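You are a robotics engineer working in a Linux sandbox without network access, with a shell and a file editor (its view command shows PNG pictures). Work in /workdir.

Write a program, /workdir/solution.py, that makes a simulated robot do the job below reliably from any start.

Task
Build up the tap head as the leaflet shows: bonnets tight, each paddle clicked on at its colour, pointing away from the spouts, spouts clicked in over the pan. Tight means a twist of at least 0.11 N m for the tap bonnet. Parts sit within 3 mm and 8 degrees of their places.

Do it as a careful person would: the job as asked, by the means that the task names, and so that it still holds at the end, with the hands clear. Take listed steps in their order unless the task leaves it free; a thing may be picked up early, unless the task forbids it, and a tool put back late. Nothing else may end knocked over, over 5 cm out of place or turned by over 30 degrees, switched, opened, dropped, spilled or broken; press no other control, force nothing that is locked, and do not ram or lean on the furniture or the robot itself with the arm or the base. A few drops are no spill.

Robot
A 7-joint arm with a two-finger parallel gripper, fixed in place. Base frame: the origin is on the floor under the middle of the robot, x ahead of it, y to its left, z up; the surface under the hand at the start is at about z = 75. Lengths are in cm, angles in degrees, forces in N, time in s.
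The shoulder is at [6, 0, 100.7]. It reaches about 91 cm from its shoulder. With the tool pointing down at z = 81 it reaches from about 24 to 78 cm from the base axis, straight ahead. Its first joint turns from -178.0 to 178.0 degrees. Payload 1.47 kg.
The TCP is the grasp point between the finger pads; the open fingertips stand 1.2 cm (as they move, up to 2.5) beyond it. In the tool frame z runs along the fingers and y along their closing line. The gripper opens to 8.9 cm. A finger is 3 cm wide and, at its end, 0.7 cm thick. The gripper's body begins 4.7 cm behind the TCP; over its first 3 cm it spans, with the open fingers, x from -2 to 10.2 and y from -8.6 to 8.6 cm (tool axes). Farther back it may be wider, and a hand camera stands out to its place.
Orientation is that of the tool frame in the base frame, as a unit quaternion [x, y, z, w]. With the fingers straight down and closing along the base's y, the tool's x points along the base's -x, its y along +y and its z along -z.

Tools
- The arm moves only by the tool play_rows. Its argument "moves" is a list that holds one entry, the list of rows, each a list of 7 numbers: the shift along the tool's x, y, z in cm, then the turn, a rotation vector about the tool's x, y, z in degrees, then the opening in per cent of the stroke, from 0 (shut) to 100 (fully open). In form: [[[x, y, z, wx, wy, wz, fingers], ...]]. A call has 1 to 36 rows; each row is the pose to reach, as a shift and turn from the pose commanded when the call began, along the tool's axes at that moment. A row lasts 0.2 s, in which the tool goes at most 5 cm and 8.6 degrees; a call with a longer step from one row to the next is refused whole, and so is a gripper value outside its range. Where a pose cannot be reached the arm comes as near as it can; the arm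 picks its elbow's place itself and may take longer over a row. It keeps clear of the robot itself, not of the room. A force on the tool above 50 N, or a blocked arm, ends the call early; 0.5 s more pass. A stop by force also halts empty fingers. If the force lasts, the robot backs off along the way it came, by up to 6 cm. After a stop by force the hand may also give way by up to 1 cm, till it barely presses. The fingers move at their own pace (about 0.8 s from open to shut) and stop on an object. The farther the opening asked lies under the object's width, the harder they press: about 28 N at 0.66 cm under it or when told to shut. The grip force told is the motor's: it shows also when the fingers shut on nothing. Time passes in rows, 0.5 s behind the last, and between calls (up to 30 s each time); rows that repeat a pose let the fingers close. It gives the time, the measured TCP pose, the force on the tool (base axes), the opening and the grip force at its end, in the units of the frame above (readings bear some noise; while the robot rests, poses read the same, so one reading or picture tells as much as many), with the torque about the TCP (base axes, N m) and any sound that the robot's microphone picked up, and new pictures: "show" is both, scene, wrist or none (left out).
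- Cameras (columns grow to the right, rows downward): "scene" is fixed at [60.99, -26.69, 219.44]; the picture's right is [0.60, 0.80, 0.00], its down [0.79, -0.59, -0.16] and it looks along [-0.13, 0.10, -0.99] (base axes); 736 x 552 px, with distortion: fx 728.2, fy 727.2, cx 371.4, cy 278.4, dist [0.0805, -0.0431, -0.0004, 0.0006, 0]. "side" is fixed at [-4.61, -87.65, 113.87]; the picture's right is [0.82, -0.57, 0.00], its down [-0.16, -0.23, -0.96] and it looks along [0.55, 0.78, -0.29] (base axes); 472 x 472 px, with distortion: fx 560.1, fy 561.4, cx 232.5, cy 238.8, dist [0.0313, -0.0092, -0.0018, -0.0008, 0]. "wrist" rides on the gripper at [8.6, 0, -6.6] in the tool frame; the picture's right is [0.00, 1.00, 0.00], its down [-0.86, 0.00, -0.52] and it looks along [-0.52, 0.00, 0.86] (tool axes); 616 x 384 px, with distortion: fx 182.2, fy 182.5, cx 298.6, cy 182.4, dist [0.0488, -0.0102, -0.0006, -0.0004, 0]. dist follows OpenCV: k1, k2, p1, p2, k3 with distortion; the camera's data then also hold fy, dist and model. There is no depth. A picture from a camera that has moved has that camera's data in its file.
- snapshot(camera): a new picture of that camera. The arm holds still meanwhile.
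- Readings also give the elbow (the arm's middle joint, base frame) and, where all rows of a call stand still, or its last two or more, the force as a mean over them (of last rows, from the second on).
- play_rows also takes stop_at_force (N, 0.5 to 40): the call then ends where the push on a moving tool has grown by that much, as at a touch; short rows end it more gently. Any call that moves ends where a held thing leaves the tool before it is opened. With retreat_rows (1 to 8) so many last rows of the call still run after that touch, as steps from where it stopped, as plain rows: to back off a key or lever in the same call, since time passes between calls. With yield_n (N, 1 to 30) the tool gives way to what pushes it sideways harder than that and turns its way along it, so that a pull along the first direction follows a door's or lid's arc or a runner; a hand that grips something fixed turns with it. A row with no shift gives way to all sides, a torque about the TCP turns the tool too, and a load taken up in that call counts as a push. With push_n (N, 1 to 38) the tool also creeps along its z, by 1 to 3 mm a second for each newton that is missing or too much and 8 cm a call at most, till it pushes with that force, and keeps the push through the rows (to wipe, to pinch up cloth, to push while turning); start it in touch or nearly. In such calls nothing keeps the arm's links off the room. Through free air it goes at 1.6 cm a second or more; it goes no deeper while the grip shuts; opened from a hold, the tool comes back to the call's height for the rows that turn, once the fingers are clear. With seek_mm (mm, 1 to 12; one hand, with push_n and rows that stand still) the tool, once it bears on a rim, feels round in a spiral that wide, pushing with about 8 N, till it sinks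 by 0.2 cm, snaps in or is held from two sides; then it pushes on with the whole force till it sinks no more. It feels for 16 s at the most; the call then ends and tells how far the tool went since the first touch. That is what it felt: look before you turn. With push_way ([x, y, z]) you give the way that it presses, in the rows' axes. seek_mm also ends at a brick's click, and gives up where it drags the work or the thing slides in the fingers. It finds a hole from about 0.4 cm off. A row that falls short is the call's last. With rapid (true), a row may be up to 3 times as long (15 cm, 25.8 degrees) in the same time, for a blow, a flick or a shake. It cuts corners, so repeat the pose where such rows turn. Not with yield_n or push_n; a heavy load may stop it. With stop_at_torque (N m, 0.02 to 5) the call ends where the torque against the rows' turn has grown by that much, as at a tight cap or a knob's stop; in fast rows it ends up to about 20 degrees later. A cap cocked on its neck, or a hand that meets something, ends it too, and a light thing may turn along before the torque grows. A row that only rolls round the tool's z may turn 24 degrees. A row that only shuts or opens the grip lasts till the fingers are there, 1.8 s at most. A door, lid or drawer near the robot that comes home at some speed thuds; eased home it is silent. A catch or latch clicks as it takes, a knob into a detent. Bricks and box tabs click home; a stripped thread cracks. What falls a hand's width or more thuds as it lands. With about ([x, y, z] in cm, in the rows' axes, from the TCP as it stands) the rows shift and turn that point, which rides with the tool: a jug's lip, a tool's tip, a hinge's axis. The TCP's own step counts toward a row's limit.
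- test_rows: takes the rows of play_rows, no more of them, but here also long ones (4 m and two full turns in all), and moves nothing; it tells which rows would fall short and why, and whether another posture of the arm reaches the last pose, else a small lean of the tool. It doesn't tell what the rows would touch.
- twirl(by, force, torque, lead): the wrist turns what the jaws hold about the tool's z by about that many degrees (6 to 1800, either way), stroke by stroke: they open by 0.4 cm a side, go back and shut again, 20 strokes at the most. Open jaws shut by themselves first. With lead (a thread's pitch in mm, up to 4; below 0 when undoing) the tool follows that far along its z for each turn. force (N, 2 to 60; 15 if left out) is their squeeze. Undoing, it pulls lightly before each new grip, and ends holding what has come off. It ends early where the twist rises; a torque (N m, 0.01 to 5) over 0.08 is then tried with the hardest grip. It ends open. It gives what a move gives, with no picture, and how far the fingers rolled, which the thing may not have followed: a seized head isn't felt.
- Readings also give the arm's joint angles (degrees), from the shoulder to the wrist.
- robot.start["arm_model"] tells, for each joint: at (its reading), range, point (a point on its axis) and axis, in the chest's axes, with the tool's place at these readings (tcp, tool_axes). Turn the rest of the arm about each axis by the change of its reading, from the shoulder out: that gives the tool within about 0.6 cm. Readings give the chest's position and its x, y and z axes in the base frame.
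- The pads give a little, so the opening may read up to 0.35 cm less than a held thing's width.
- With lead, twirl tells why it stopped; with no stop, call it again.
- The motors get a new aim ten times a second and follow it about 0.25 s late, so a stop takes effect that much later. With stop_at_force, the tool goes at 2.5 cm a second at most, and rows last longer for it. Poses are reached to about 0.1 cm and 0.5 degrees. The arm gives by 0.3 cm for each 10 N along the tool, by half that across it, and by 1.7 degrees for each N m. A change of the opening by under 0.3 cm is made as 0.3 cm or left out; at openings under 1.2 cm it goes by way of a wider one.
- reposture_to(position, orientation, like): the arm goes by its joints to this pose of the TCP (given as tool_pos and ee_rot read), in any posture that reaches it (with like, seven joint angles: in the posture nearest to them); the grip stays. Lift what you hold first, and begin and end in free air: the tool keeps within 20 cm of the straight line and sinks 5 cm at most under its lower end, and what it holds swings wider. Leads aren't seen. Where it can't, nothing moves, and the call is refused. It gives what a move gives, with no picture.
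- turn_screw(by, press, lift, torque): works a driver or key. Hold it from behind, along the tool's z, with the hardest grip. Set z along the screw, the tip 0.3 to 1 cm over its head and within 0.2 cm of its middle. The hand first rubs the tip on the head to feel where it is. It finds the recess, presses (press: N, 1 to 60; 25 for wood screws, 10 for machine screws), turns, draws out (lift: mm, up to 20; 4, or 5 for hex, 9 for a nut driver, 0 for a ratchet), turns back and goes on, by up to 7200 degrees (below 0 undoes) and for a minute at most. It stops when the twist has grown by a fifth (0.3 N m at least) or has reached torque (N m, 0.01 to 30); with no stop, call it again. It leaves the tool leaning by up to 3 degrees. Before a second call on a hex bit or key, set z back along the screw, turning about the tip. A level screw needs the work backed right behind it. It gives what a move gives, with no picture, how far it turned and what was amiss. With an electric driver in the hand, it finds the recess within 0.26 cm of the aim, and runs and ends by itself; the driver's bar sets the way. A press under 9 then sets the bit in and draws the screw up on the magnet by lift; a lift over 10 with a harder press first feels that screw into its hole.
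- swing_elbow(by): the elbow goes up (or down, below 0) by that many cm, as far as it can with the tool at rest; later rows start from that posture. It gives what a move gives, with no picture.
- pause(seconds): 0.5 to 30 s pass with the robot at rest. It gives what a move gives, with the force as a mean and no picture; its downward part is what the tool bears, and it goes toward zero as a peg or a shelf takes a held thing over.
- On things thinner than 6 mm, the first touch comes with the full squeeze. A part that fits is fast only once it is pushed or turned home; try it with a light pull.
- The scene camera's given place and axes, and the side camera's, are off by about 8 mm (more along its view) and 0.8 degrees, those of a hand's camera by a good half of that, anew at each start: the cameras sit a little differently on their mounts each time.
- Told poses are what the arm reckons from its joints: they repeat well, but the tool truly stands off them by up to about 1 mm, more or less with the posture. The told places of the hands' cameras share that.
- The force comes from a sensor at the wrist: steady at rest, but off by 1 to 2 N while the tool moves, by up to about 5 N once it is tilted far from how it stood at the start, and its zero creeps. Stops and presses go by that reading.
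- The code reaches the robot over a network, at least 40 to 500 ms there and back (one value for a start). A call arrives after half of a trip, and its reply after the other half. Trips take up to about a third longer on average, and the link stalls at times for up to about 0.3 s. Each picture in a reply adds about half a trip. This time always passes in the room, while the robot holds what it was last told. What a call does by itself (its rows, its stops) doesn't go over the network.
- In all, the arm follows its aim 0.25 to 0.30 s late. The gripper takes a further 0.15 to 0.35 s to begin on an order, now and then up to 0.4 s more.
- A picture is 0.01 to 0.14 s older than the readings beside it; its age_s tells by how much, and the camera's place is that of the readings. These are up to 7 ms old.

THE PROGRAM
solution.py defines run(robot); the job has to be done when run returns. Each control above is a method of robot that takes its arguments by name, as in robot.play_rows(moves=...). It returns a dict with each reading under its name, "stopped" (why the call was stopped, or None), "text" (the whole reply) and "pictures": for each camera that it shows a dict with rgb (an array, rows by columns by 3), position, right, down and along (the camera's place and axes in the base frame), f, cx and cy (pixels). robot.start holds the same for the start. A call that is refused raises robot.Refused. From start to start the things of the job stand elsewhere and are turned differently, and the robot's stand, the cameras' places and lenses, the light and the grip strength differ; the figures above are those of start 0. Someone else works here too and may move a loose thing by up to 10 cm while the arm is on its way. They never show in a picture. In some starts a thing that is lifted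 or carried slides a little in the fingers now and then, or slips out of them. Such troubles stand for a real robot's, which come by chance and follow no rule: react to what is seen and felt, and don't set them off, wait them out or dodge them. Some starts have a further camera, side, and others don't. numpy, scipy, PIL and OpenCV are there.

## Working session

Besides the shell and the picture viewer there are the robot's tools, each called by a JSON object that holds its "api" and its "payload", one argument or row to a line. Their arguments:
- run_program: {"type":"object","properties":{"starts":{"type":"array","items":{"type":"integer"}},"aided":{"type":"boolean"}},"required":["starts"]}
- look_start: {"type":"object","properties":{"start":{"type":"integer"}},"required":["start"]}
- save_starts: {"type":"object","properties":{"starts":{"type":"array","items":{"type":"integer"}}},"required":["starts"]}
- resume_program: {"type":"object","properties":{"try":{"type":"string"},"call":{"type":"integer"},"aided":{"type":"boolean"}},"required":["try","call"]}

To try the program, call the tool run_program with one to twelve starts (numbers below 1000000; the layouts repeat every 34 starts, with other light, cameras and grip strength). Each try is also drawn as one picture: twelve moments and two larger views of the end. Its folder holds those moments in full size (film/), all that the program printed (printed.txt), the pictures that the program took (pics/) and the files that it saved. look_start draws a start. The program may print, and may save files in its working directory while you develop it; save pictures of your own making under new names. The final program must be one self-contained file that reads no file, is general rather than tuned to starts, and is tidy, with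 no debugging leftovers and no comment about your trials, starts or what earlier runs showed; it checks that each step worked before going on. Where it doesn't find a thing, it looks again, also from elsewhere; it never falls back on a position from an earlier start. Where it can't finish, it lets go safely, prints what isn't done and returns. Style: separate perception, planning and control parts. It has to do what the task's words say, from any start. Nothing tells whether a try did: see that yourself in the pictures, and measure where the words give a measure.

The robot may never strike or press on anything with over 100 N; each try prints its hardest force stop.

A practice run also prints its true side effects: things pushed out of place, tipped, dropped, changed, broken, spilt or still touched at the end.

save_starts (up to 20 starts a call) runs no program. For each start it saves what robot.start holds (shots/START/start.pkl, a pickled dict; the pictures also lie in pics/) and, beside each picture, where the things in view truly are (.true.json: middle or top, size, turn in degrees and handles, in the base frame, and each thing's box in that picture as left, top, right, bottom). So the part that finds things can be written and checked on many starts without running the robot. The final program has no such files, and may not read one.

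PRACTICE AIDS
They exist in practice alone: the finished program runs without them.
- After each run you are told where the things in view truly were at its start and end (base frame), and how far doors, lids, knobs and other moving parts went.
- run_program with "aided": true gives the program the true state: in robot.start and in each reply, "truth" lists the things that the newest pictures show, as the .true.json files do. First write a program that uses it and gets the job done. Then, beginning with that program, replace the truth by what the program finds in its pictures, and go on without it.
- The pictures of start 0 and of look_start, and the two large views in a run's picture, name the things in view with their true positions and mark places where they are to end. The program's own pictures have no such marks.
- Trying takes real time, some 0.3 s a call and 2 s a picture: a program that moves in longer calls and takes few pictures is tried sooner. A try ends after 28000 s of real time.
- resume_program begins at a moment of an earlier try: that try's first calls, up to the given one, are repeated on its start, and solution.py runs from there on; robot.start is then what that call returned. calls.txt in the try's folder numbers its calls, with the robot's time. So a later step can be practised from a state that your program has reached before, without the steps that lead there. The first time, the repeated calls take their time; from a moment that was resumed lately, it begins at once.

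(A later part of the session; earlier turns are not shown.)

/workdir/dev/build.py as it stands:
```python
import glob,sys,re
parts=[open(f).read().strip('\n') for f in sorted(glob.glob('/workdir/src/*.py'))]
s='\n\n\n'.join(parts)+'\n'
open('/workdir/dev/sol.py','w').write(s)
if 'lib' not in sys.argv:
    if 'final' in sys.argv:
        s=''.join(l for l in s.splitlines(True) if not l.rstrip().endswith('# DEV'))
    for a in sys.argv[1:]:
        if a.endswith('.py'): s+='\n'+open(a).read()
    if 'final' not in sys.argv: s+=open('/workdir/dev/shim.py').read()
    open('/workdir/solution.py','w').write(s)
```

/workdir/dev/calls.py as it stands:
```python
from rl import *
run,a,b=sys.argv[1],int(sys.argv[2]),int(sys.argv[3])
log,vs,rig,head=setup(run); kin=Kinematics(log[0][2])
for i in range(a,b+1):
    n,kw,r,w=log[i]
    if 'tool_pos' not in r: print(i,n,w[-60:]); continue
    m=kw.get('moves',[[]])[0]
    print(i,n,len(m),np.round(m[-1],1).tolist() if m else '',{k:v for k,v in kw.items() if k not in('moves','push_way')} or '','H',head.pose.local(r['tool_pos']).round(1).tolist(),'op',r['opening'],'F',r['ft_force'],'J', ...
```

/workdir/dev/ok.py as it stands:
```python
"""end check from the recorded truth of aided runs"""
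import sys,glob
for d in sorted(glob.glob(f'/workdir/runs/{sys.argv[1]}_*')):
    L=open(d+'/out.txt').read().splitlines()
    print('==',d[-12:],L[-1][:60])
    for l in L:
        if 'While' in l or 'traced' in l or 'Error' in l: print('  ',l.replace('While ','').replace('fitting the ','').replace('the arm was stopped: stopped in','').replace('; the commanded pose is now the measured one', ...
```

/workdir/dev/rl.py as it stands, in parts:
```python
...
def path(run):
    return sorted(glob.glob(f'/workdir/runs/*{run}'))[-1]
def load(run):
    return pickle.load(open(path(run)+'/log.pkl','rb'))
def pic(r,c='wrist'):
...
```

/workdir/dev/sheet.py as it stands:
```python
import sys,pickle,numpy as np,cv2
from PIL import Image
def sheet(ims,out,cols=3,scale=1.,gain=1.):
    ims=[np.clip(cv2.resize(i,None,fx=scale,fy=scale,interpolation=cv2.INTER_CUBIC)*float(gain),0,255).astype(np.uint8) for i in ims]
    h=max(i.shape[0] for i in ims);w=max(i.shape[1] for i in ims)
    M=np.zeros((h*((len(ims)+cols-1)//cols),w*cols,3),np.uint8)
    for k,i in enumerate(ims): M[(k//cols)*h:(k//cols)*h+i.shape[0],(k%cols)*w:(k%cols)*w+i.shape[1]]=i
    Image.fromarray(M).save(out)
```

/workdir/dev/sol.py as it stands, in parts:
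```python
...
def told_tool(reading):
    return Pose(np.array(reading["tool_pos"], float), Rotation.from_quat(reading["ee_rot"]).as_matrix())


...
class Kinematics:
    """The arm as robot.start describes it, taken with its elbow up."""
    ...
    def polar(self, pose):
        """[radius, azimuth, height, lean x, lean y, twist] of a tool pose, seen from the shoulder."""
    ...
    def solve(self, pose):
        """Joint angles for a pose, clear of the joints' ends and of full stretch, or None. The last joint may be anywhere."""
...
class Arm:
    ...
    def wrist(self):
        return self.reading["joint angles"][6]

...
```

{"api": "run_program", "payload": {
  "starts": [238,239,240,241,242,243],
  "aided": true
}}

```text
start 238: the program ran to its end; ended at 1599 s after 575 calls; force stops 0; side effects: none; picture: runs/041_start238/film.png
truly, at the start (base frame, cm): drip pan middle [30.6, 12.1, 76.0], turned -85.0 degrees; drip grille middle [35.7, -28.3, 76.6], turned -120.0 degrees; tap plunger middle [65.9, 25.1, 77.3], turned -10.0 degrees; tap spring middle [62.6, 3.1, 75.7], turned -145.0 degrees; tap plunger middle [61.6, 32.5, 77.3], turned -111.0 degrees; tap spring middle [44.2, 26.0, 75.7], turned 5.0 degrees; tap plunger middle [72.4, 19.0, 77.3], turned -155.0 degrees; tap spring middle [44.4, -13.7, 76.3], turned 55.0 degrees; tap bonnet middle [49.1, 25.0, 75.9], turned -164.0 degrees; red tap paddle middle [43.8, -48.5, 76.0], turned 95.0 degrees; spout middle [48.9, -27.9, 79.3], turned 7.0 degrees; tap bonnet middle [55.0, 29.3, 75.9], turned 49.0 degrees; yellow tap paddle middle [48.4, -37.1, 76.0], turned -102.0 degrees; spout middle [54.8, -27.2, 79.3], turned 7.0 degrees; tap bonnet middle [64.9, 20.2, 75.9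], turned -166.0 degrees; blue tap paddle middle [61.5, -37.0, 76.0], turned -120.0 degrees
truly, at the end (base frame, cm): drip pan middle [45.2, -3.9, 76.6], turned 90.0 degrees; drip grille middle [45.2, -4.1, 77.6], turned -89.0 degrees; tap plunger middle [55.5, -4.0, 81.9], turned -47.0 degrees; tap spring middle [55.5, -12.4, 81.5], turned -150.0 degrees; tap plunger middle [55.5, -12.4, 81.9], turned -150.0 degrees; tap spring middle [55.4, 4.5, 81.6], turned -5.0 degrees; tap plunger middle [55.4, 4.5, 81.9], turned 90.0 degrees; tap spring middle [55.4, -4.0, 81.5], turned 9.0 degrees; tap bonnet middle [55.5, 4.5, 81.9], turned -177.0 degrees; red tap paddle middle [57.3, 4.5, 83.8], turned -91.0 degrees; spout middle [48.7, 4.4, 81.6], turned -88.0 degrees; tap bonnet middle [55.5, -4.0, 81.9], turned 27.0 degrees; yellow tap paddle middle [57.4, -4.0, 83.8], turned -91.0 degrees; spout middle [48.7, -12.5, 81.6], turned -90.0 degrees; tap bonnet middle [55.5, -12.5, 81.9], turned 164.0 degrees; blue tap paddle middle [57.4, -12.5, 83.8], turned -90.0 degrees
real 680 cpu 49 | [575] The tap head is built up.

start 239: the program ran to its end; ended at 1270 s after 539 calls; force stops 0; side effects: none; picture: runs/041_start239/film.png
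truly, at the start (base frame, cm): drip pan middle [28.2, 27.1, 76.0], turned -101.0 degrees; drip grille middle [28.5, 0.9, 76.6], turned 89.0 degrees; tap plunger middle [48.2, 41.3, 77.3], turned -121.0 degrees; tap spring middle [59.9, 8.9, 75.7], turned 3.0 degrees; tap plunger middle [55.6, 19.5, 77.3], turned -8.0 degrees; tap spring middle [33.9, 3.8, 75.7], turned 89.0 degrees; tap plunger middle [57.1, 47.7, 77.3], turned -93.0 degrees; tap spring middle [42.4, 41.7, 75.7], turned 154.0 degrees; tap bonnet middle [25.2, 45.7, 75.9], turned 42.0 degrees; red tap paddle middle [35.8, -13.5, 76.0], turned -73.0 degrees; spout middle [48.5, -12.7, 79.3], turned 22.0 degrees; tap bonnet middle [46.1, 53.2, 75.9], turned -16.0 degrees; yellow tap paddle middle [37.2, -23.5, 76.0], turned -62.0 degrees; spout middle [54.0, -10.4, 79.3], turned 22.0 degrees; tap bonnet middle [58.1, 25.9, 75.9], turned -141.0 degrees; blue tap paddle middle [45.8, -23.7, 76.0], turned 134.0 degrees
truly, at the end (base frame, cm): drip pan middle [40.2, 11.0, 76.6], turned -90.0 degrees; drip grille middle [40.2, 10.9, 77.6], turned 90.0 degrees; tap plunger middle [50.5, 11.0, 81.9], turned -147.0 degrees; tap spring middle [50.5, 11.0, 81.5], turned -125.0 degrees; tap plunger middle [50.5, 2.5, 81.9], turned -7.0 degrees; tap spring middle [50.6, 2.5, 81.5], turned -42.0 degrees; tap plunger middle [50.6, 19.5, 81.9], turned -106.0 degrees; tap spring middle [50.5, 19.5, 81.6], turned 118.0 degrees; tap bonnet middle [50.5, 11.0, 81.9], turned -9.0 degrees; red tap paddle middle [52.3, 19.5, 83.8], turned -90.0 degrees; spout middle [43.6, 10.9, 81.6], turned -88.0 degrees; tap bonnet middle [50.5, 19.5, 81.9], turned -84.0 degrees; yellow tap paddle middle [52.3, 11.0, 83.8],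 turned -89.0 degrees; spout middle [43.7, 2.5, 81.6], turned -90.0 degrees; tap bonnet middle [50.5, 2.5, 81.9], turned -170.0 degrees; blue tap paddle middle [52.3, 2.5, 83.8], turned -89.0 degrees
real 590 cpu 35 | [539] The tap head is built up.

start 240: the program ran to its end; ended at 1340 s after 554 calls; force stops 0; side effects: none; picture: runs/041_start240/film.png
truly, at the start (base frame, cm): drip pan middle [30.0, 23.8, 76.0], turned -89.0 degrees; drip grille middle [31.5, -3.2, 76.6], turned 82.0 degrees; tap plunger middle [38.7, 23.1, 77.3], turned 105.0 degrees; tap spring middle [64.9, 54.1, 75.7], turned -39.0 degrees; tap plunger middle [41.4, 40.3, 77.3], turned -88.0 degrees; tap spring middle [50.1, 40.9, 75.7], turned 152.0 degrees; tap plunger middle [62.1, 5.0, 77.3], turned -21.0 degrees; tap spring middle [34.3, 41.4, 75.7], turned -18.0 degrees; tap bonnet middle [38.9, 50.2, 75.9], turned -53.0 degrees; red tap paddle middle [29.8, -27.9, 76.0], turned 147.0 degrees; spout middle [42.2, -15.8, 79.3], turned -12.0 degrees; tap bonnet middle [56.0, 45.3, 75.9], turned -167.0 degrees; yellow tap paddle middle [46.7, -32.8, 76.0], turned 78.0 degrees; spout middle [48.0, -17.0, 79.3], turned -12.0 degrees; tap bonnet middle [64.1, 45.5, 75.9], turned -83.0 degrees; blue tap paddle middle [60.7, -32.6, 76.0], turned -114.0 degrees
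truly, at the end (base frame, cm): drip pan middle [45.3, 11.0, 76.6], turned -90.0 degrees; drip grille middle [45.2, 11.0, 77.6], turned 90.0 degrees; tap plunger middle [55.6, 2.6, 81.9], turned 68.0 degrees; tap spring middle [55.5, 2.6, 81.6], turned -100.0 degrees; tap plunger middle [55.5, 11.0, 81.9], turned -126.0 degrees; tap spring middle [55.5, 11.0, 81.5], turned 111.0 degrees; tap spring middle [55.5, 19.6, 81.6], turned -66.0 degrees; tap bonnet middle [55.5, 19.5, 81.9], turned -100.0 degrees; red tap paddle middle [57.3, 19.6, 83.8], turned -87.0 degrees; spout middle [48.6, 19.5, 81.6], turned -90.0 degrees; tap bonnet middle [55.5, 11.0, 81.9], turned 170.0 degrees; yellow tap paddle middle [57.3, 11.0, 83.8], turned -92.0 degrees; spout middle [48.7, 2.4, 81.6], turned -89.0 degrees; tap bonnet middle [55.5, 2.5, 81.9], turned -122.0 degrees; blue tap paddle middle [57.3, 2.5, 83.8], turned -90.0 degrees; spout middle [48.6, 11.0, 81.6], turned -90.0 degrees
real 625 cpu 44 | [554] The tap head is built up.

start 241: the program ran to its end; ended at 1499 s after 611 calls; force stops 0; side effects: none; picture: runs/041_start241/film.png
truly, at the start (base frame, cm): drip pan middle [31.7, 19.4, 76.0], turned -93.0 degrees; drip grille middle [32.8, -11.6, 76.6], turned 79.0 degrees; tap plunger middle [51.6, 32.2, 77.3], turned -99.0 degrees; tap spring middle [62.6, -2.5, 75.7], turned 51.0 degrees; tap plunger middle [62.0, 27.0, 77.3], turned 58.0 degrees; tap spring middle [47.2, 48.6, 75.7], turned 89.0 degrees; tap plunger middle [62.4, 6.8, 77.3], turned -144.0 degrees; tap spring middle [37.8, 18.8, 75.7], turned 64.0 degrees; tap bonnet middle [42.5, 43.7, 75.9], turned 141.0 degrees; red tap paddle middle [37.6, -28.6, 76.0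], turned 145.0 degrees; spout middle [43.2, -22.4, 79.3], turned 11.0 degrees; tap bonnet middle [49.3, 37.4, 75.9], turned 113.0 degrees; yellow tap paddle middle [43.4, -38.0, 76.0], turned -57.0 degrees; spout middle [49.1, -21.3, 79.3], turned 11.0 degrees; tap bonnet middle [70.1, 40.6, 75.9], turned -4.0 degrees; blue tap paddle middle [69.9, -25.3, 76.0], turned -84.0 degrees
truly, at the end (base frame, cm): drip pan middle [45.3, 5.9, 76.6], turned -90.0 degrees; drip grille middle [45.3, 5.9, 77.6], turned 90.0 degrees; tap plunger middle [55.5, -2.5, 81.9], turned -80.0 degrees; tap plunger middle [55.4, 6.0, 81.9], turned 47.0 degrees; tap spring middle [55.5, 14.4, 81.5], turned 13.0 degrees; tap plunger middle [55.5, 14.5, 81.9], turned -174.0 degrees; tap spring middle [55.5, 6.0, 81.5], turned 41.0 degrees; tap bonnet middle [55.5, 14.5, 81.9], turned 105.0 degrees; red tap paddle middle [57.3, 14.5, 83.8], turned -91.0 degrees; spout middle [48.6, 14.5, 81.6], turned -89.0 degrees; tap bonnet middle [55.5, 6.0, 81.9], turned 81.0 degrees; yellow tap paddle middle [57.3, 6.0, 83.8], turned -90.0 degrees; spout middle [48.7, -2.6, 81.6], turned -88.0 degrees; tap bonnet middle [55.5, -2.5, 81.9], turned -40.0 degrees; blue tap paddle middle [57.4, -2.5, 83.8], turned -89.0 degrees; spout middle [48.7, 6.1, 81.6], turned -91.0 degrees
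real 683 cpu 52 | [611] The tap head is built up.

start 242: the program ran to its end; ended at 455 s after 268 calls; force stops 0; side effects: none; picture: runs/041_start242/film.png
truly, at the start (base frame, cm): drip pan middle [29.8, 20.2, 76.0], turned -84.0 degrees; drip grille middle [31.9, -6.8, 76.6], turned 123.0 degrees; tap plunger middle [42.1, 39.2, 77.3], turned 111.0 degrees; tap spring middle [39.9, 6.9, 76.3], turned 107.0 degrees; tap plunger middle [62.6, 19.2, 77.3], turned 77.0 degrees; tap spring middle [28.2, 47.9, 75.7], turned 54.0 degrees; tap plunger middle [51.7, 45.6, 77.3], turned 155.0 degrees; tap spring middle [44.2, 47.1, 75.7], turned 131.0 degrees; tap bonnet middle [36.5, 38.7, 75.9], turned 151.0 degrees; red tap paddle middle [27.8, -29.2, 76.0], turned -35.0 degrees; spout middle [46.0, -18.9, 79.3], turned -6.0 degrees; tap bonnet middle [51.0, 36.8, 75.9], turned 101.0 degrees; yellow tap paddle middle [42.9, -32.8, 76.0], turned 171.0 degrees; spout middle [51.9, -19.5, 79.3], turned -6.0 degrees; tap bonnet middle [56.6, 33.1, 75.9], turned 49.0 degrees; blue tap paddle middle [53.2, -32.8, 76.0], turned -6.0 degrees
truly, at the end (base frame, cm): drip pan middle [40.4, 5.9, 76.6], turned -90.0 degrees; drip grille middle [40.3, 6.0, 77.6], turned 90.0 degrees; tap plunger middle [50.6, 6.0, 81.9], turned 71.0 degrees; tap spring middle [50.5, 14.6, 81.5], turned 18.0 degrees; tap plunger middle [50.6, 14.6, 81.9], turned 42.0 degrees; tap spring middle [50.6, 6.1, 81.5], turned -2.0 degrees; tap plunger middle [50.5, -2.4, 81.9], turned 129.0 degrees; tap spring middle [52.3, 30.9, 75.7], turned 51.0 degrees; tap bonnet middle [36.5, 38.7, 75.9], turned 151.0 degrees; red tap paddle middle [27.8, -29.2, 76.0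], turned -35.0 degrees; spout middle [46.0, -18.9, 79.3], turned -6.0 degrees; tap bonnet middle [51.0, 36.8, 75.9], turned 101.0 degrees; yellow tap paddle middle [42.9, -32.8, 76.0], turned 171.0 degrees; spout middle [51.9, -19.5, 79.3], turned -6.0 degrees; tap bonnet middle [56.6, 33.1, 75.9], turned 49.0 degrees; blue tap paddle middle [53.2, -32.8, 76.0], turned -6.0 degrees
real 233 cpu 20 | [268] Not done: fitting the spring of the blue valve; fitting the bonnet of the red valve; tightening the bonnet of the red valve; fitting the bonnet of the yellow valve; tightening the bonnet of the

start 243: the program ran to its end; ended at 1944 s after 794 calls; force stops 0; side effects: none; picture: runs/041_start243/film.png
truly, at the start (base frame, cm): drip pan middle [20.6, 40.0, 76.0], turned 131.0 degrees; drip grille middle [41.8, 14.3, 76.6], turned -50.0 degrees; tap plunger middle [32.3, 67.5, 77.3], turned -46.0 degrees; tap spring middle [14.9, 66.1, 75.7], turned -57.0 degrees; tap plunger middle [20.6, 69.0, 77.3], turned 144.0 degrees; tap spring middle [45.9, 60.4, 75.7], turned -175.0 degrees; tap plunger middle [46.7, 55.6, 77.3], turned 28.0 degrees; tap spring middle [57.4, 49.2, 75.7], turned 44.0 degrees; tap bonnet middle [12.4, 56.3, 75.9], turned 103.0 degrees; red tap paddle middle [66.1, 23.2, 76.0], turned 164.0 degrees; spout middle [52.8, 18.4, 79.3], turned 62.0 degrees; tap bonnet middle [21.5, 63.5, 75.9], turned 129.0 degrees; yellow tap paddle middle [72.7, 17.7, 76.0], turned -87.0 degrees; spout middle [55.6, 23.7, 79.3], turned 62.0 degrees; tap bonnet middle [14.4, 79.5, 75.9], turned 60.0 degrees; blue tap paddle middle [70.6, 43.1, 76.0], turned 162.0 degrees
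truly, at the end (base frame, cm): drip pan middle [38.4, 39.6, 76.6], turned 135.0 degrees; drip grille middle [38.4, 39.7, 77.6], turned -45.0 degrees; tap plunger middle [45.7, 47.0, 81.9], turned -72.0 degrees; tap spring middle [39.6, 53.0, 81.6], turned -82.0 degrees; tap plunger middle [39.6, 53.0, 81.9], turned 126.0 degrees; tap spring middle [51.6, 41.0, 81.6], turned -10.0 degrees; tap bonnet middle [39.6, 53.0, 81.9], turned 75.0 degrees; red tap paddle middle [40.8, 54.4, 83.8], turned -42.0 degrees; spout middle [40.8, 42.2, 81.6], turned -44.0 degrees; tap bonnet middle [45.6, 47.0, 81.9], turned 109.0 degrees; yellow tap paddle middle [46.9, 48.3, 83.8], turned -45.0 degrees; spout middle [46.8, 36.2, 81.6], turned -45.0 degrees; tap bonnet middle [51.6, 41.0, 81.9], turned -50.0 degrees; blue tap paddle middle [52.9, 42.3, 83.8], turned -46.0 degrees; spout middle [34.8, 48.2, 81.6], turned -45.0 degrees; spout holder middle [52.8, 25.1, 75.9], turned -28.0 degrees
real 898 cpu 102 | [794] The tap head is built up.
```

```bash
cd /workdir && python dev/build.py final >/dev/null; python dev/ok.py 041 | cut -c1-190; tail -32 runs/041_start242/out.txt | cut -c1-200
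```

```text
== 041_start238 [575] The tap head is built up.
   [152] plunger of the yellow valve: INJECTED drop at [ 4.  6. 13.]
   [163]   traced plunger [59.  2. 86.] -> (([60.1,  3.3, 77.3]), 0, 0.46) true ([60.1, 3.2, 77.3], 0)
   [328] bonnet of the yellow valve: INJECTED drop at [ 0.  0. 13.]
   [339]   traced bonnet [56. -4. 86.] -> (([55.6, -3.9, 82.6]), 2, 0.28) true ([55.5, -4.0, 82.5], 0)
== 041_start239 [539] The tap head is built up.
   [204] spring of the blue valve: INJECTED drop at [-0. -9. 17.]
   [215]   traced spring [50.  3. 90.] -> (([41.7,  1.4, 78.4]), 90, 0.32) true ([41.7, 1.4, 78.3], 90)
== 041_start240 [554] The tap head is built up.
   [67] pan: INJECTED drop at [-23.  12.  10.]
   [78]   traced pan [32. 23. 83.] -> (([30.7, 24. , 76. ]), 0, 0.26) true ([30.0, 23.9, 76.0], 0)
   [122] grille: the grille is not where it was
== 041_start241 [611] The tap head is built up.
   [121] plunger of the yellow valve: INJECTED drop at [-0. -0. 14.]
   [132]   traced plunger [55.  6. 86.] -> (([52.4, 12.1, 79.9]), 98, 0.54) true ([52.4, 12.1, 79.6], 98)
   [391] bonnet of the blue valve: no bonnet is in sight
== 041_start242 [268] Not done: fitting the spring of the blue valve; fittin
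   [231] spring of the blue valve: INJECTED drop at [ 2. 25. 17.]
   [242]   traced spring [52. 31. 89.] -> (([52.1, 30.8, 75.8]), 0, 0.42) true ([52.3, 30.9, 75.7], 0)
   [255] spring of the blue valve: the arm fell short of a pose
   [257] spring of the blue valve: the arm fell short of a pose
   [259] spring of the blue valve: the arm fell short of a pose
   [261] spring of the blue valve: the arm fell short of a pose
   [263] spring of the blue valve: the arm fell short of a pose
== 041_start243 [794] The tap head is built up.
   [65] pan: INJECTED drop at [-11.   1.  10.]
   [76]   traced pan [37. 40. 83.] -> (([31.7, 38.4, 76.6]), 13, 0.37) true ([31.7, 38.5, 76.7], 14)
   [158] plunger of the red valve: the plunger is not where it was
   [202] plunger of the yellow valve: the plunger is not where it was
   [249] plunger of the blue valve: the plunger is not where it was
   [319] spring of the yellow valve: the spring is not where it was
   [380] spring of the blue valve: INJECTED drop at [ 5. -7. 14.]
   [391]   traced spring [54. 46. 86.] -> (([55.8, 47.6, 75.8]), 0, 0.41) true ([55.8, 47.7, 75.7], 0)
   [619] blue paddle: INJECTED drop at [ -6. -32.  17.]
   [630]   traced blue paddle [65. 22. 90.] -> (([58.8, 11.6, 76.1]), 90, 0.7) true ([58.3, 11.7, 76.0], 90)
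[140] fitting the plunger of the yellow valve
[142]   seen plunger 0.31 [ 0.54 -0.01] [42.51 39.14 75.  ]
[145]   seen plunger 0.42 [-0.5   0.04] [42.01 39.18 75.  ]
[147]   took plunger 0 0 0.55 26.7 [ 53.  47.  80.  -0.   0. 177.]
[153]   down 0.03
[158] fitting the plunger of the blue valve
[160]   seen plunger 0.55 [0.05 0.09] [51.57 45.59 75.  ]
[163]   seen plunger 0.39 [ 0. -0.] [51.57 45.59 75.  ]
[165]   took plunger 0 0 0.55 27.1 [ 64.  45.  80.   0.  -0. 162.]
[171]   down 0.05
[176] fitting the spring of the red valve
[180]   seen spring 0.87 [ 0.07 -0.09] [ 37.52 -24.04  75.  ]
[183]   seen spring 0.44 [0. 0.] [ 37.52 -24.04  75.  ]
[185]   took spring 0 0 1.44 22.2 [ 40. -37.  78.  -0.  -0. 187.]
[191]   down -0.17
[196] fitting the spring of the yellow valve
[200]   seen spring 0.83 [ 0.05 -0.02] [28.19 47.8  75.  ]
[203]   seen spring 0.49 [0. 0.] [28.19 47.8  75.  ]
[205]   took spring 0 0 1.48 22.4 [ 53.  65.  78.  -0.  -0. 185.]
[211]   down -0.19
[216] fitting the spring of the blue valve
[220]   seen spring 0.87 [0.07 0.04] [44.11 47.07 75.  ]
[223]   seen spring 0.41 [0. 0.] [44.11 47.07 75.  ]
[225]   took spring 0 0 1.41 19.5 [ 61.  51.  78.   0.  -0. 209.]
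[231] While fitting the spring of the blue valve: INJECTED drop at [ 2. 25. 17.]
[242]   traced spring [52. 31. 89.] -> (array([52.1, 30.8, 75.8]), 0, 0.42) true ([52.3, 30.9, 75.7], 0)
[255] While fitting the spring of the blue valve: the arm fell short of a pose
[257] While fitting the spring of the blue valve: the arm fell short of a pose
[259] While fitting the spring of the blue valve: the arm fell short of a pose
[261] While fitting the spring of the blue valve: the arm fell short of a pose
[263] While fitting the spring of the blue valve: the arm fell short of a pose
[268] Not done: fitting the spring of the blue valve; fitting the bonnet of the red valve; tightening the bonnet of the red valve; fitting the bonnet of the yellow valve; tightening the bonnet of the 
```

```bash
cd /workdir && python dev/calls.py 041_start242 226 268 j | cut -c1-260
```

```text
226 play_rows 4 [0.0, 0.0, -2.0, 0.0, 0.0, 0.0, 7.9] {'stop_at_force': 9.0} H [-6.2, 41.0, 5.2] op 1.41 F [0.2, 0.0, 0.1] J [29, 40, 27, 93, -22, 52, -16]  it>seat_spring>fetch>take>feel><genexpr>>play>call
227 play_rows 2 [0.0, 0.0, -3.5, 0.0, 0.0, 0.0, 7.9]  H [-6.2, 41.0, 8.7] op 1.41 F [0.3, -0.2, -0.4] J [28, 37, 28, 92, -20, 56, -17]  t>fit>seat_spring>fetch>take>move>follow>play>call
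228 play_rows 9 [-9.9, 8.0, -8.3, -0.0, -0.0, 19.8, 7.9]  H [-0.2, 29.8, 16.9] op 1.41 F [0.1, -0.1, 0.2] J [17, 23, 26, 97, -11, 62, -14]  t>fit>seat_spring>fetch>_dropping>follow>play>call
229 play_rows 5 [-3.6, 4.2, 0.0, 0.0, 0.0, 9.0, 29.4]  H [1.7, 24.6, 16.9] op 2.59 F [0.6, -0.3, -0.2] J [13, 20, 23, 102, -8, 60, -12]  t>fit>seat_spring>fetch>_dropping>follow>play>call
230 play_rows 3 [0.0, 0.0, 0.0, 0.0, 0.0, 0.0, 29.4]  H [1.7, 24.6, 16.9] op 2.59 F [0.2, -0.1, -0.1] J [13, 20, 23, 102, -8, 60, -12]  fit>seat_spring>fetch>_dropping>set_grip>play>call
231 play_rows 3 [0.0, 0.0, 0.0, 0.0, 0.0, 0.0, 29.4]  H [1.7, 24.6, 16.9] op 2.59 F [0.3, -0.1, -0.1] J [13, 20, 23, 102, -8, 60, -12]  fit>seat_spring>fetch>_dropping>set_grip>play>call
232 play_rows 3 [0.0, 0.0, 0.0, 0.0, 0.0, 0.0, 38.2]  H [1.7, 24.6, 16.9] op 3.4 F [0.5, 0.2, 0.1] J [13, 20, 23, 102, -8, 60, -12]  ll>persist>free_the_hand>let_go>set_grip>play>call
233 play_rows 3 [0.0, 0.0, -3.0, 0.0, 0.0, 0.0, 38.2]  H [1.6, 24.5, 20.0] op 3.4 F [0.1, -0.1, 0.0] J [13, 18, 24, 99, -7, 65, -13]  persist>free_the_hand>let_go>rise>follow>play>call
234 play_rows 6 [-6.8, 1.5, 2.7, -4.4, 25.0, 21.0, 38.2]  H [-1.5, 18.4, 17.2] op 3.4 F [-0.2, -0.1, -0.1] J [8, -6, 22, 141, 7, 19, -5]  n>run>do_all>persist>trace>travel>follow>play>call
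235 play_rows 3 [0.0, 0.0, 0.0, 0.0, 0.0, 0.0, 100.0]  H [-1.4, 18.4, 17.2] op 8.88 F [-0.2, -0.4, -0.2] J [8, -6, 22, 141, 6, 19, -5]  run>do_all>persist>trace>travel>set_grip>play>call
236 snapshot run>run>do_all>persist>trace>look
237 play_rows 6 [0.4, -17.4, 8.4, -1.1, -25.4, 2.7, 100.0]  H [-6.6, 35.6, 9.8] op 8.88 F [0.4, -0.5, -0.1] J [26, 27, 25, 103, -14, 53, 30]  n>run>do_all>persist>trace>travel>follow>play>call
238 snapshot run>run>do_all>persist>trace>look
239 play_rows 8 [-12.8, 26.3, -2.6, -1.2, 15.3, 8.6, 100.0]  H [-6.2, 6.3, 12.4] op 8.88 F [-0.4, -0.1, -0.4] J [4, -14, 15, 153, 8, 25, -6]  n>run>do_all>persist>trace>travel>follow>play>call
240 snapshot run>run>do_all>persist>trace>look
241 play_rows 7 [-2.0, -22.3, 2.0, 3.7, -15.5, -26.2, 100.0]  H [-14.5, 27.1, 10.0] op 8.88 F [0.2, -0.2, -0.1] J [17, 7, 31, 131, -5, 44, 7]  n>run>do_all>persist>trace>travel>follow>play>call
242 snapshot run>run>do_all>persist>trace>look
243 play_rows 8 [17.1, -2.9, -7.5, 1.1, 25.5, -5.1, 100.0]  H [-4.2, 41.2, 17.3] op 8.88 F [-0.2, 0.1, 0.5] J [20, 19, 31, 113, -19, 27, 13]  all>persist>look_round>survey>fly>follow>play>call
244 snapshot run>run>do_all>persist>look_round>survey>look
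245 play_rows 5 [-11.0, 9.4, -5.1, -4.8, -0.2, 9.9, 100.0]  H [-5.0, 25.8, 17.3] op 8.88 F [-0.4, -0.2, -0.1] J [8, -4, 31, 138, 5, 20, -3]  all>persist>look_round>survey>fly>follow>play>call
246 snapshot run>run>do_all>persist>look_round>survey>look
247 play_rows 6 [-11.5, 14.6, -5.5, -8.9, -0.2, 18.8, 100.0]  H [-5.7, 6.5, 17.4] op 8.88 F [-0.1, 0.3, -0.4] J [3, -24, 17, 156, 15, 22, -11]  all>persist>look_round>survey>fly>follow>play>call
248 snapshot run>run>do_all>persist>look_round>survey>look
249 play_rows 7 [-5.5, 17.7, -2.3, -11.2, 0.1, 24.7, 100.0]  H [-6.0, -12.2, 17.3] op 8.88 F [-0.5, -0.5, -0.8] J [-16, -27, 8, 160, 8, 22, -6]  all>persist>look_round>survey>fly>follow>play>call
250 snapshot run>run>do_all>persist>look_round>survey>look
251 play_rows 6 [3.5, 18.7, 1.6, -9.8, 0.2, 21.3, 100.0]  H [-5.2, -31.3, 17.3] op 8.88 F [-0.6, -0.8, -0.7] J [-33, -10, 0, 146, 1, 20, -1]  all>persist>look_round>survey>fly>follow>play>call
252 snapshot run>run>do_all>persist>look_round>survey>look
253 play_rows 6 [-15.7, 8.2, -9.2, -5.3, -14.9, 15.4, 100.0]  H [-24.8, -28.4, 18.9] op 8.88 F [0.2, -0.3, -0.5] J [-46, -43, -2, 160, -2, 52, 2]  all>persist>look_round>survey>fly>follow>play>call
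254 snapshot run>run>do_all>persist>look_round>survey>look
255 play_rows 6 [-6.0, -15.2, -1.2, 6.0, -0.1, -32.1, 100.0]  H [-22.5, -25.7, 19.0] op 8.88 F [-0.1, -0.5, -0.3] J [-55, -45, 13, 160, 11, 54, -9]  all>persist>look_round>survey>fly>follow>play>call
256 play_rows 3 [0.0, 0.0, 0.0, 0.0, 0.0, 0.0, 100.0]  H [-22.6, -25.8, 19.0] op 8.88 F [0.0, -0.2, -0.4] J [-55, -44, 13, 160, 11, 54, -9]  ll>persist>free_the_hand>let_go>set_grip>play>call
257 play_rows 3 [0.5, 0.0, -3.0, 0.0, 0.0, 0.0, 100.0]  H [-22.6, -25.7, 19.2] op 8.88 F [0.1, -0.3, -0.5] J [-55, -45, 12, 160, 11, 54, -9]  persist>free_the_hand>let_go>rise>follow>play>call
258 play_rows 3 [0.0, 0.0, 0.0, 0.0, 0.0, 0.0, 100.0]  H [-22.5, -25.7, 19.2] op 8.88 F [0.0, -0.2, -0.7] J [-55, -45, 12, 160, 11, 54, -9]  ll>persist>free_the_hand>let_go>set_grip>play>call
259 play_rows 3 [0.5, 0.0, -3.0, 0.0, 0.0, 0.0, 100.0]  H [-22.6, -25.7, 19.5] op 8.88 F [0.4, -0.4, -0.4] J [-55, -45, 12, 160, 11, 55, -9]  persist>free_the_hand>let_go>rise>follow>play>call
260 play_rows 3 [0.0, 0.0, 0.0, 0.0, 0.0, 0.0, 100.0]  H [-22.6, -25.7, 19.5] op 8.88 F [0.5, -0.3, -0.4] J [-55, -45, 12, 160, 11, 55, -9]  ll>persist>free_the_hand>let_go>set_grip>play>call
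261 play_rows 3 [0.5, 0.0, -3.0, 0.0, 0.0, 0.0, 100.0]  H [-22.6, -25.8, 19.7] op 8.88 F [0.0, -0.3, -0.4] J [-55, -45, 12, 159, 11, 55, -9]  persist>free_the_hand>let_go>rise>follow>play>call
262 play_rows 3 [0.0, 0.0, 0.0, 0.0, 0.0, 0.0, 100.0]  H [-22.6, -25.8, 19.7] op 8.88 F [0.1, -0.1, -0.6] J [-55, -45, 12, 159, 11, 55, -9]  ll>persist>free_the_hand>let_go>set_grip>play>call
263 play_rows 3 [0.5, 0.0, -3.0, 0.0, 0.0, 0.0, 100.0]  H [-22.6, -25.7, 19.9] op 8.88 F [0.1, -0.2, -0.4] J [-55, -45, 12, 159, 11, 56, -9]  persist>free_the_hand>let_go>rise>follow>play>call
264 play_rows 3 [1.2, 0.0, -7.0, 0.0, -0.0, -0.0, 100.0]  H [-22.6, -25.7, 19.9] op 8.88 F [0.3, -0.3, -0.5] J [-55, -45, 12, 159, 11, 56, -9]  run>run>do_all>stand_clear>travel>follow>play>call
265 play_rows 3 [1.2, 0.0, -7.0, 0.0, -0.0, -0.0, 100.0]  H [-22.6, -25.7, 19.9] op 8.88 F [0.3, -0.2, -0.2] J [-55, -45, 12, 159, 11, 56, -9]  run>run>do_all>stand_clear>travel>follow>play>call
266 play_rows 3 [1.2, 0.0, -7.0, 0.0, -0.0, -0.0, 100.0]  H [-22.6, -25.7, 19.9] op 8.88 F [0.1, -0.3, -0.4] J [-55, -45, 12, 159, 11, 56, -9]  run>run>do_all>stand_clear>travel>follow>play>call
267 play_rows 3 [0.0, 0.0, 0.0, 0.0, 0.0, 0.0, 100.0]  H [-22.6, -25.7, 19.9] op 8.88 F [0.4, -0.2, -0.2] J [-55, -45, 12, 159, 11, 56, -9]  n>run>do_all>stand_clear>let_go>set_grip>play>call
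268 play_rows 3 [0.5, 0.0, -3.0, 0.0, 0.0, 0.0, 100.0]  H [-22.6, -25.7, 19.9] op 8.88 F [0.4, -0.3, -0.7] J [-55, -45, 12, 159, 11, 56, -9]  un>do_all>stand_clear>let_go>rise>follow>play>call
```

```bash
cd /workdir && cat > /tmp/t2.py <<'E'
from rl import *
log=load('041_start242'); kin=Kinematics(log[0][2]); print(kin.limits.tolist(), kin.shoulder)
for i in (249,251,253,255,257,264):
    r=log[i][2]; print(i, kin.polar(told_tool(r)).round(1), r['joint angles'], r['elbow']); print('   ', r['text'][:420].replace('\n',' | '))
    s=kin.solve(told_tool(r)); print('   solve', None if s is None else s.round())
print(np.round(log[255][1]['moves'][0],1))
# how often has the elbow been that far folded, in all recorded runs
import glob,os
from collections import Counter
for d in sorted(glob.glob('runs/03[3-9]*')+glob.glob('runs/04*')):
    if not os.path.exists(d+'/log.pkl'): continue
    L=pickle.load(open(d+'/log.pkl','rb'))
    J=np.array([r['joint angles'] for _,_,r,_ in L if 'joint angles' in r]); R=[kin.polar(told_tool(r))[0] for _,_,r,_ in L if 'joint angles' in r]
    short=[i for i,(n,kw,r,w) in enumerate(L) if 'short' in r.get('text','') or 'not reach' in r.get('text','')]
    print(d[5:], J[:,3].max(), int((J[:,3]>157).sum()), round(min(R),1), short[:6])
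E
dev/py /tmp/t2.py
```

```text
[[-175.0, 175.0], [-116.0, 118.0], [-175.0, 175.0], [-3.0, 181.0], [-175.0, 175.0], [-95.0, 178.0], [-175.0, 175.0]] [5.990e+00 2.400e-03 1.007e+02]
249 [ 39.   -9.1  92.3  -0.  -24.7 179.9] [-16.2, -27.2, 8.3, 159.9, 8.5, 22.5, -5.8] [-2.22, 3.19, 129.1]
    clock: 437.2 | tool_pos: [44.46, -6.19, 92.28] | ee_rot: [0.974, -0.079, 0.213, 0.017] | ft_force: [-0.5, -0.5, -0.8] | moment: [0.07, -0.12, 0.03] | opening: 8.88 | grip_force: 0.0 | joint angles: [-16.2, -27.2, 8.3, 159.9, 8.5, 22.5, -5.8] | elbow: [-2.22, 3.19, 129.1] | joints allow a turn about the tool's z of: [220.0, -220.0] | chest position: [-0.01, -0.0, 100.7] | chest axes: [[1.0, 0.0, 0.0], [0.0, 1.0, 0.0], [0.0, 0.0, 1.0]]
   solve [ -9. -27.  -0. 160.  -0.  22.   0.]
251 [ 46.7 -32.7  92.3   0.4 -25.  180. ] [-33.1, -10.4, 0.3, 145.9, 1.3, 19.5, -1.1] [5.89, 0.09, 130.48]
    clock: 439.3 | tool_pos: [45.29, -25.26, 92.33] | ee_rot: [0.937, -0.275, 0.209, 0.058] | ft_force: [-0.6, -0.8, -0.7] | moment: [0.1, -0.12, 0.05] | opening: 8.88 | grip_force: 0.1 | joint angles: [-33.1, -10.4, 0.3, 145.9, 1.3, 19.5, -1.1] | elbow: [5.89, 0.09, 130.48] | joints allow a turn about the tool's z of: [220.0, -220.0] | chest position: [-0.01, -0.0, 100.7] | chest axes: [[1.0, 0.0, 0.0], [0.0, 1.0, 0.0], [0.0, 0.0, 1.0]]
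   solve [-33. -10.  -0. 146.   1.  19.  -1.]
253 [ 29.8 -48.7  93.9  -0.3 -10.2 180.2] [-46.2, -42.8, -2.2, 160.2, -2.4, 52.4, 1.9] [-5.29, 11.39, 125.8]
    clock: 441.2 | tool_pos: [25.65, -22.37, 93.9] | ee_rot: [0.908, -0.409, 0.08, 0.039] | ft_force: [0.2, -0.3, -0.5] | moment: [0.04, 0.01, -0.01] | opening: 8.88 | grip_force: 0.0 | joint angles: [-46.2, -42.8, -2.2, 160.2, -2.4, 52.4, 1.9] | elbow: [-5.29, 11.39, 125.8] | joints allow a turn about the tool's z of: [60.0, -10.0] | chest position: [-0.01, -0.0, 100.7] | chest axes: [[1.0, 0.0, 0.0], [0.0, 1.0, 0.0], [0.0, 0.0, 1.0]]
   solve [-49. -43.   0. 160.  -0.  52.   0.]
255 [ 29.5 -42.   94.   -0.4 -10.1 179.9] [-55.0, -44.6, 12.7, 160.3, 11.2, 53.9, -8.9] [-2.79, 14.49, 125.2]
    clock: 442.7 | tool_pos: [27.91, -19.7, 94.01] | ee_rot: [0.93, -0.357, 0.081, 0.035] | ft_force: [-0.1, -0.5, -0.3] | moment: [0.07, -0.02, 0.01] | opening: 8.88 | grip_force: 0.0 | joint angles: [-55.0, -44.6, 12.7, 160.3, 11.2, 53.9, -8.9] | elbow: [-2.79, 14.49, 125.2] | out of reach, approached as far as the arm can: row 2 (row 2: the arm would meet the robot's body; short by 3.2 cm and 6.0 degrees) | joints allow a turn about the 
   solve [-42. -44.   0. 160.  -1.  53.   1.]
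257 [ 29.5 -42.   94.2  -0.3 -10.1 180. ] [-54.9, -44.7, 12.5, 160.0, 11.2, 54.3, -8.9] [-2.8, 14.49, 125.09]
    clock: 444.8 | tool_pos: [27.89, -19.69, 94.19] | ee_rot: [0.93, -0.357, 0.081, 0.034] | ft_force: [0.1, -0.3, -0.5] | moment: [0.03, -0.01, 0.0] | opening: 8.88 | grip_force: 0.0 | joint angles: [-54.9, -44.7, 12.5, 160.0, 11.2, 54.3, -8.9] | elbow: [-2.8, 14.49, 125.09] | out of reach, approached as far as the arm can: row 1 (row 1: the arm would meet the robot's body; short by 1.8 cm and 0.0 degrees) | joints allow a turn about the t
   solve [-42. -44.   0. 160.  -0.  53.   0.]
264 [ 29.4 -41.9  94.9  -0.3 -10.1 179.9] [-55.0, -45.1, 12.3, 159.1, 10.9, 55.7, -8.9] [-2.89, 14.7, 125.02]
    clock: 451.7 | tool_pos: [27.89, -19.66, 94.87] | ee_rot: [0.93, -0.357, 0.081, 0.034] | ft_force: [0.3, -0.3, -0.5] | moment: [0.03, 0.03, 0.0] | opening: 8.88 | grip_force: 0.0 | joint angles: [-55.0, -45.1, 12.3, 159.1, 10.9, 55.7, -8.9] | elbow: [-2.89, 14.7, 125.02] | out of reach, approached as far as the arm can: row 1 (row 1: the arm would meet the robot's body; short by 3.6 cm and 0.0 degrees) | joints allow a turn about the to
   solve [-42. -44.   0. 159.  -0.  55.   1.]
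[[ -0.5  -3.4  -0.1   1.2  -0.   -6.4 100. ]
 [ -1.4  -6.6  -0.3   2.4  -0.  -12.8 100. ]
 [ -2.6  -9.7  -0.5   3.6  -0.  -19.3 100. ]
 [ -4.2 -12.6  -0.8   4.8  -0.1 -25.7 100. ]
 [ -6.  -15.2  -1.2   6.   -0.1 -32.1 100. ]
 [ -6.  -15.2  -1.2   6.   -0.1 -32.1 100. ]]
033_start139 174.9 36 25.0 []
033_start153 166.6 5 31.5 []
033_start175 167.7 4 32.4 []
033_start183 157.7 2 30.9 []
033_start185 176.4 25 26.7 []
033_start210 175.6 16 24.1 []
033_start214 175.6 22 23.3 []
033_start215 178.9 33 17.2 []
034_start216 178.6 53 21.3 []
034_start217 158.1 2 32.0 []
034_start218 178.4 125 22.1 []
034_start219 176.8 52 26.5 []
034_start220 175.6 40 27.0 [325, 328, 331, 334, 337, 340]
034_start221 166.3 8 31.1 []
034_start222 178.4 63 23.2 []
034_start223 177.4 44 17.2 []
035_start224 174.1 17 25.4 [302, 303, 503, 606, 607, 733]
035_start225 178.7 79 16.3 []
035_start226 179.8 133 24.3 []
035_start227 179.5 51 26.0 []
035_start228 175.8 12 27.8 []
035_start229 171.9 22 27.2 []
036_start224 149.9 0 36.1 []
038_start231 180.3 43 19.0 []
038_start232 170.8 11 28.0 []
038_start234 161.2 2 34.6 []
038_start236 172.4 2 30.0 []
039_start234 104.3 0 55.8 []
040_start188 178.8 36 23.3 []
040_start189 177.4 22 17.3 []
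040_start210 175.4 18 24.2 []
040_start230 173.2 5 29.1 []
040_start231 180.0 38 24.3 []
040_start232 172.8 14 24.4 []
040_start233 178.5 33 25.6 []
040_start234 162.1 3 34.8 []
041_start238 175.3 33 20.5 []
041_start239 177.0 62 22.5 []
041_start240 178.9 37 17.7 []
041_start241 175.8 35 25.2 []
041_start242 180.4 57 23.4 [255, 257, 259, 261, 263, 264]
041_start243 167.5 5 31.0 []
```

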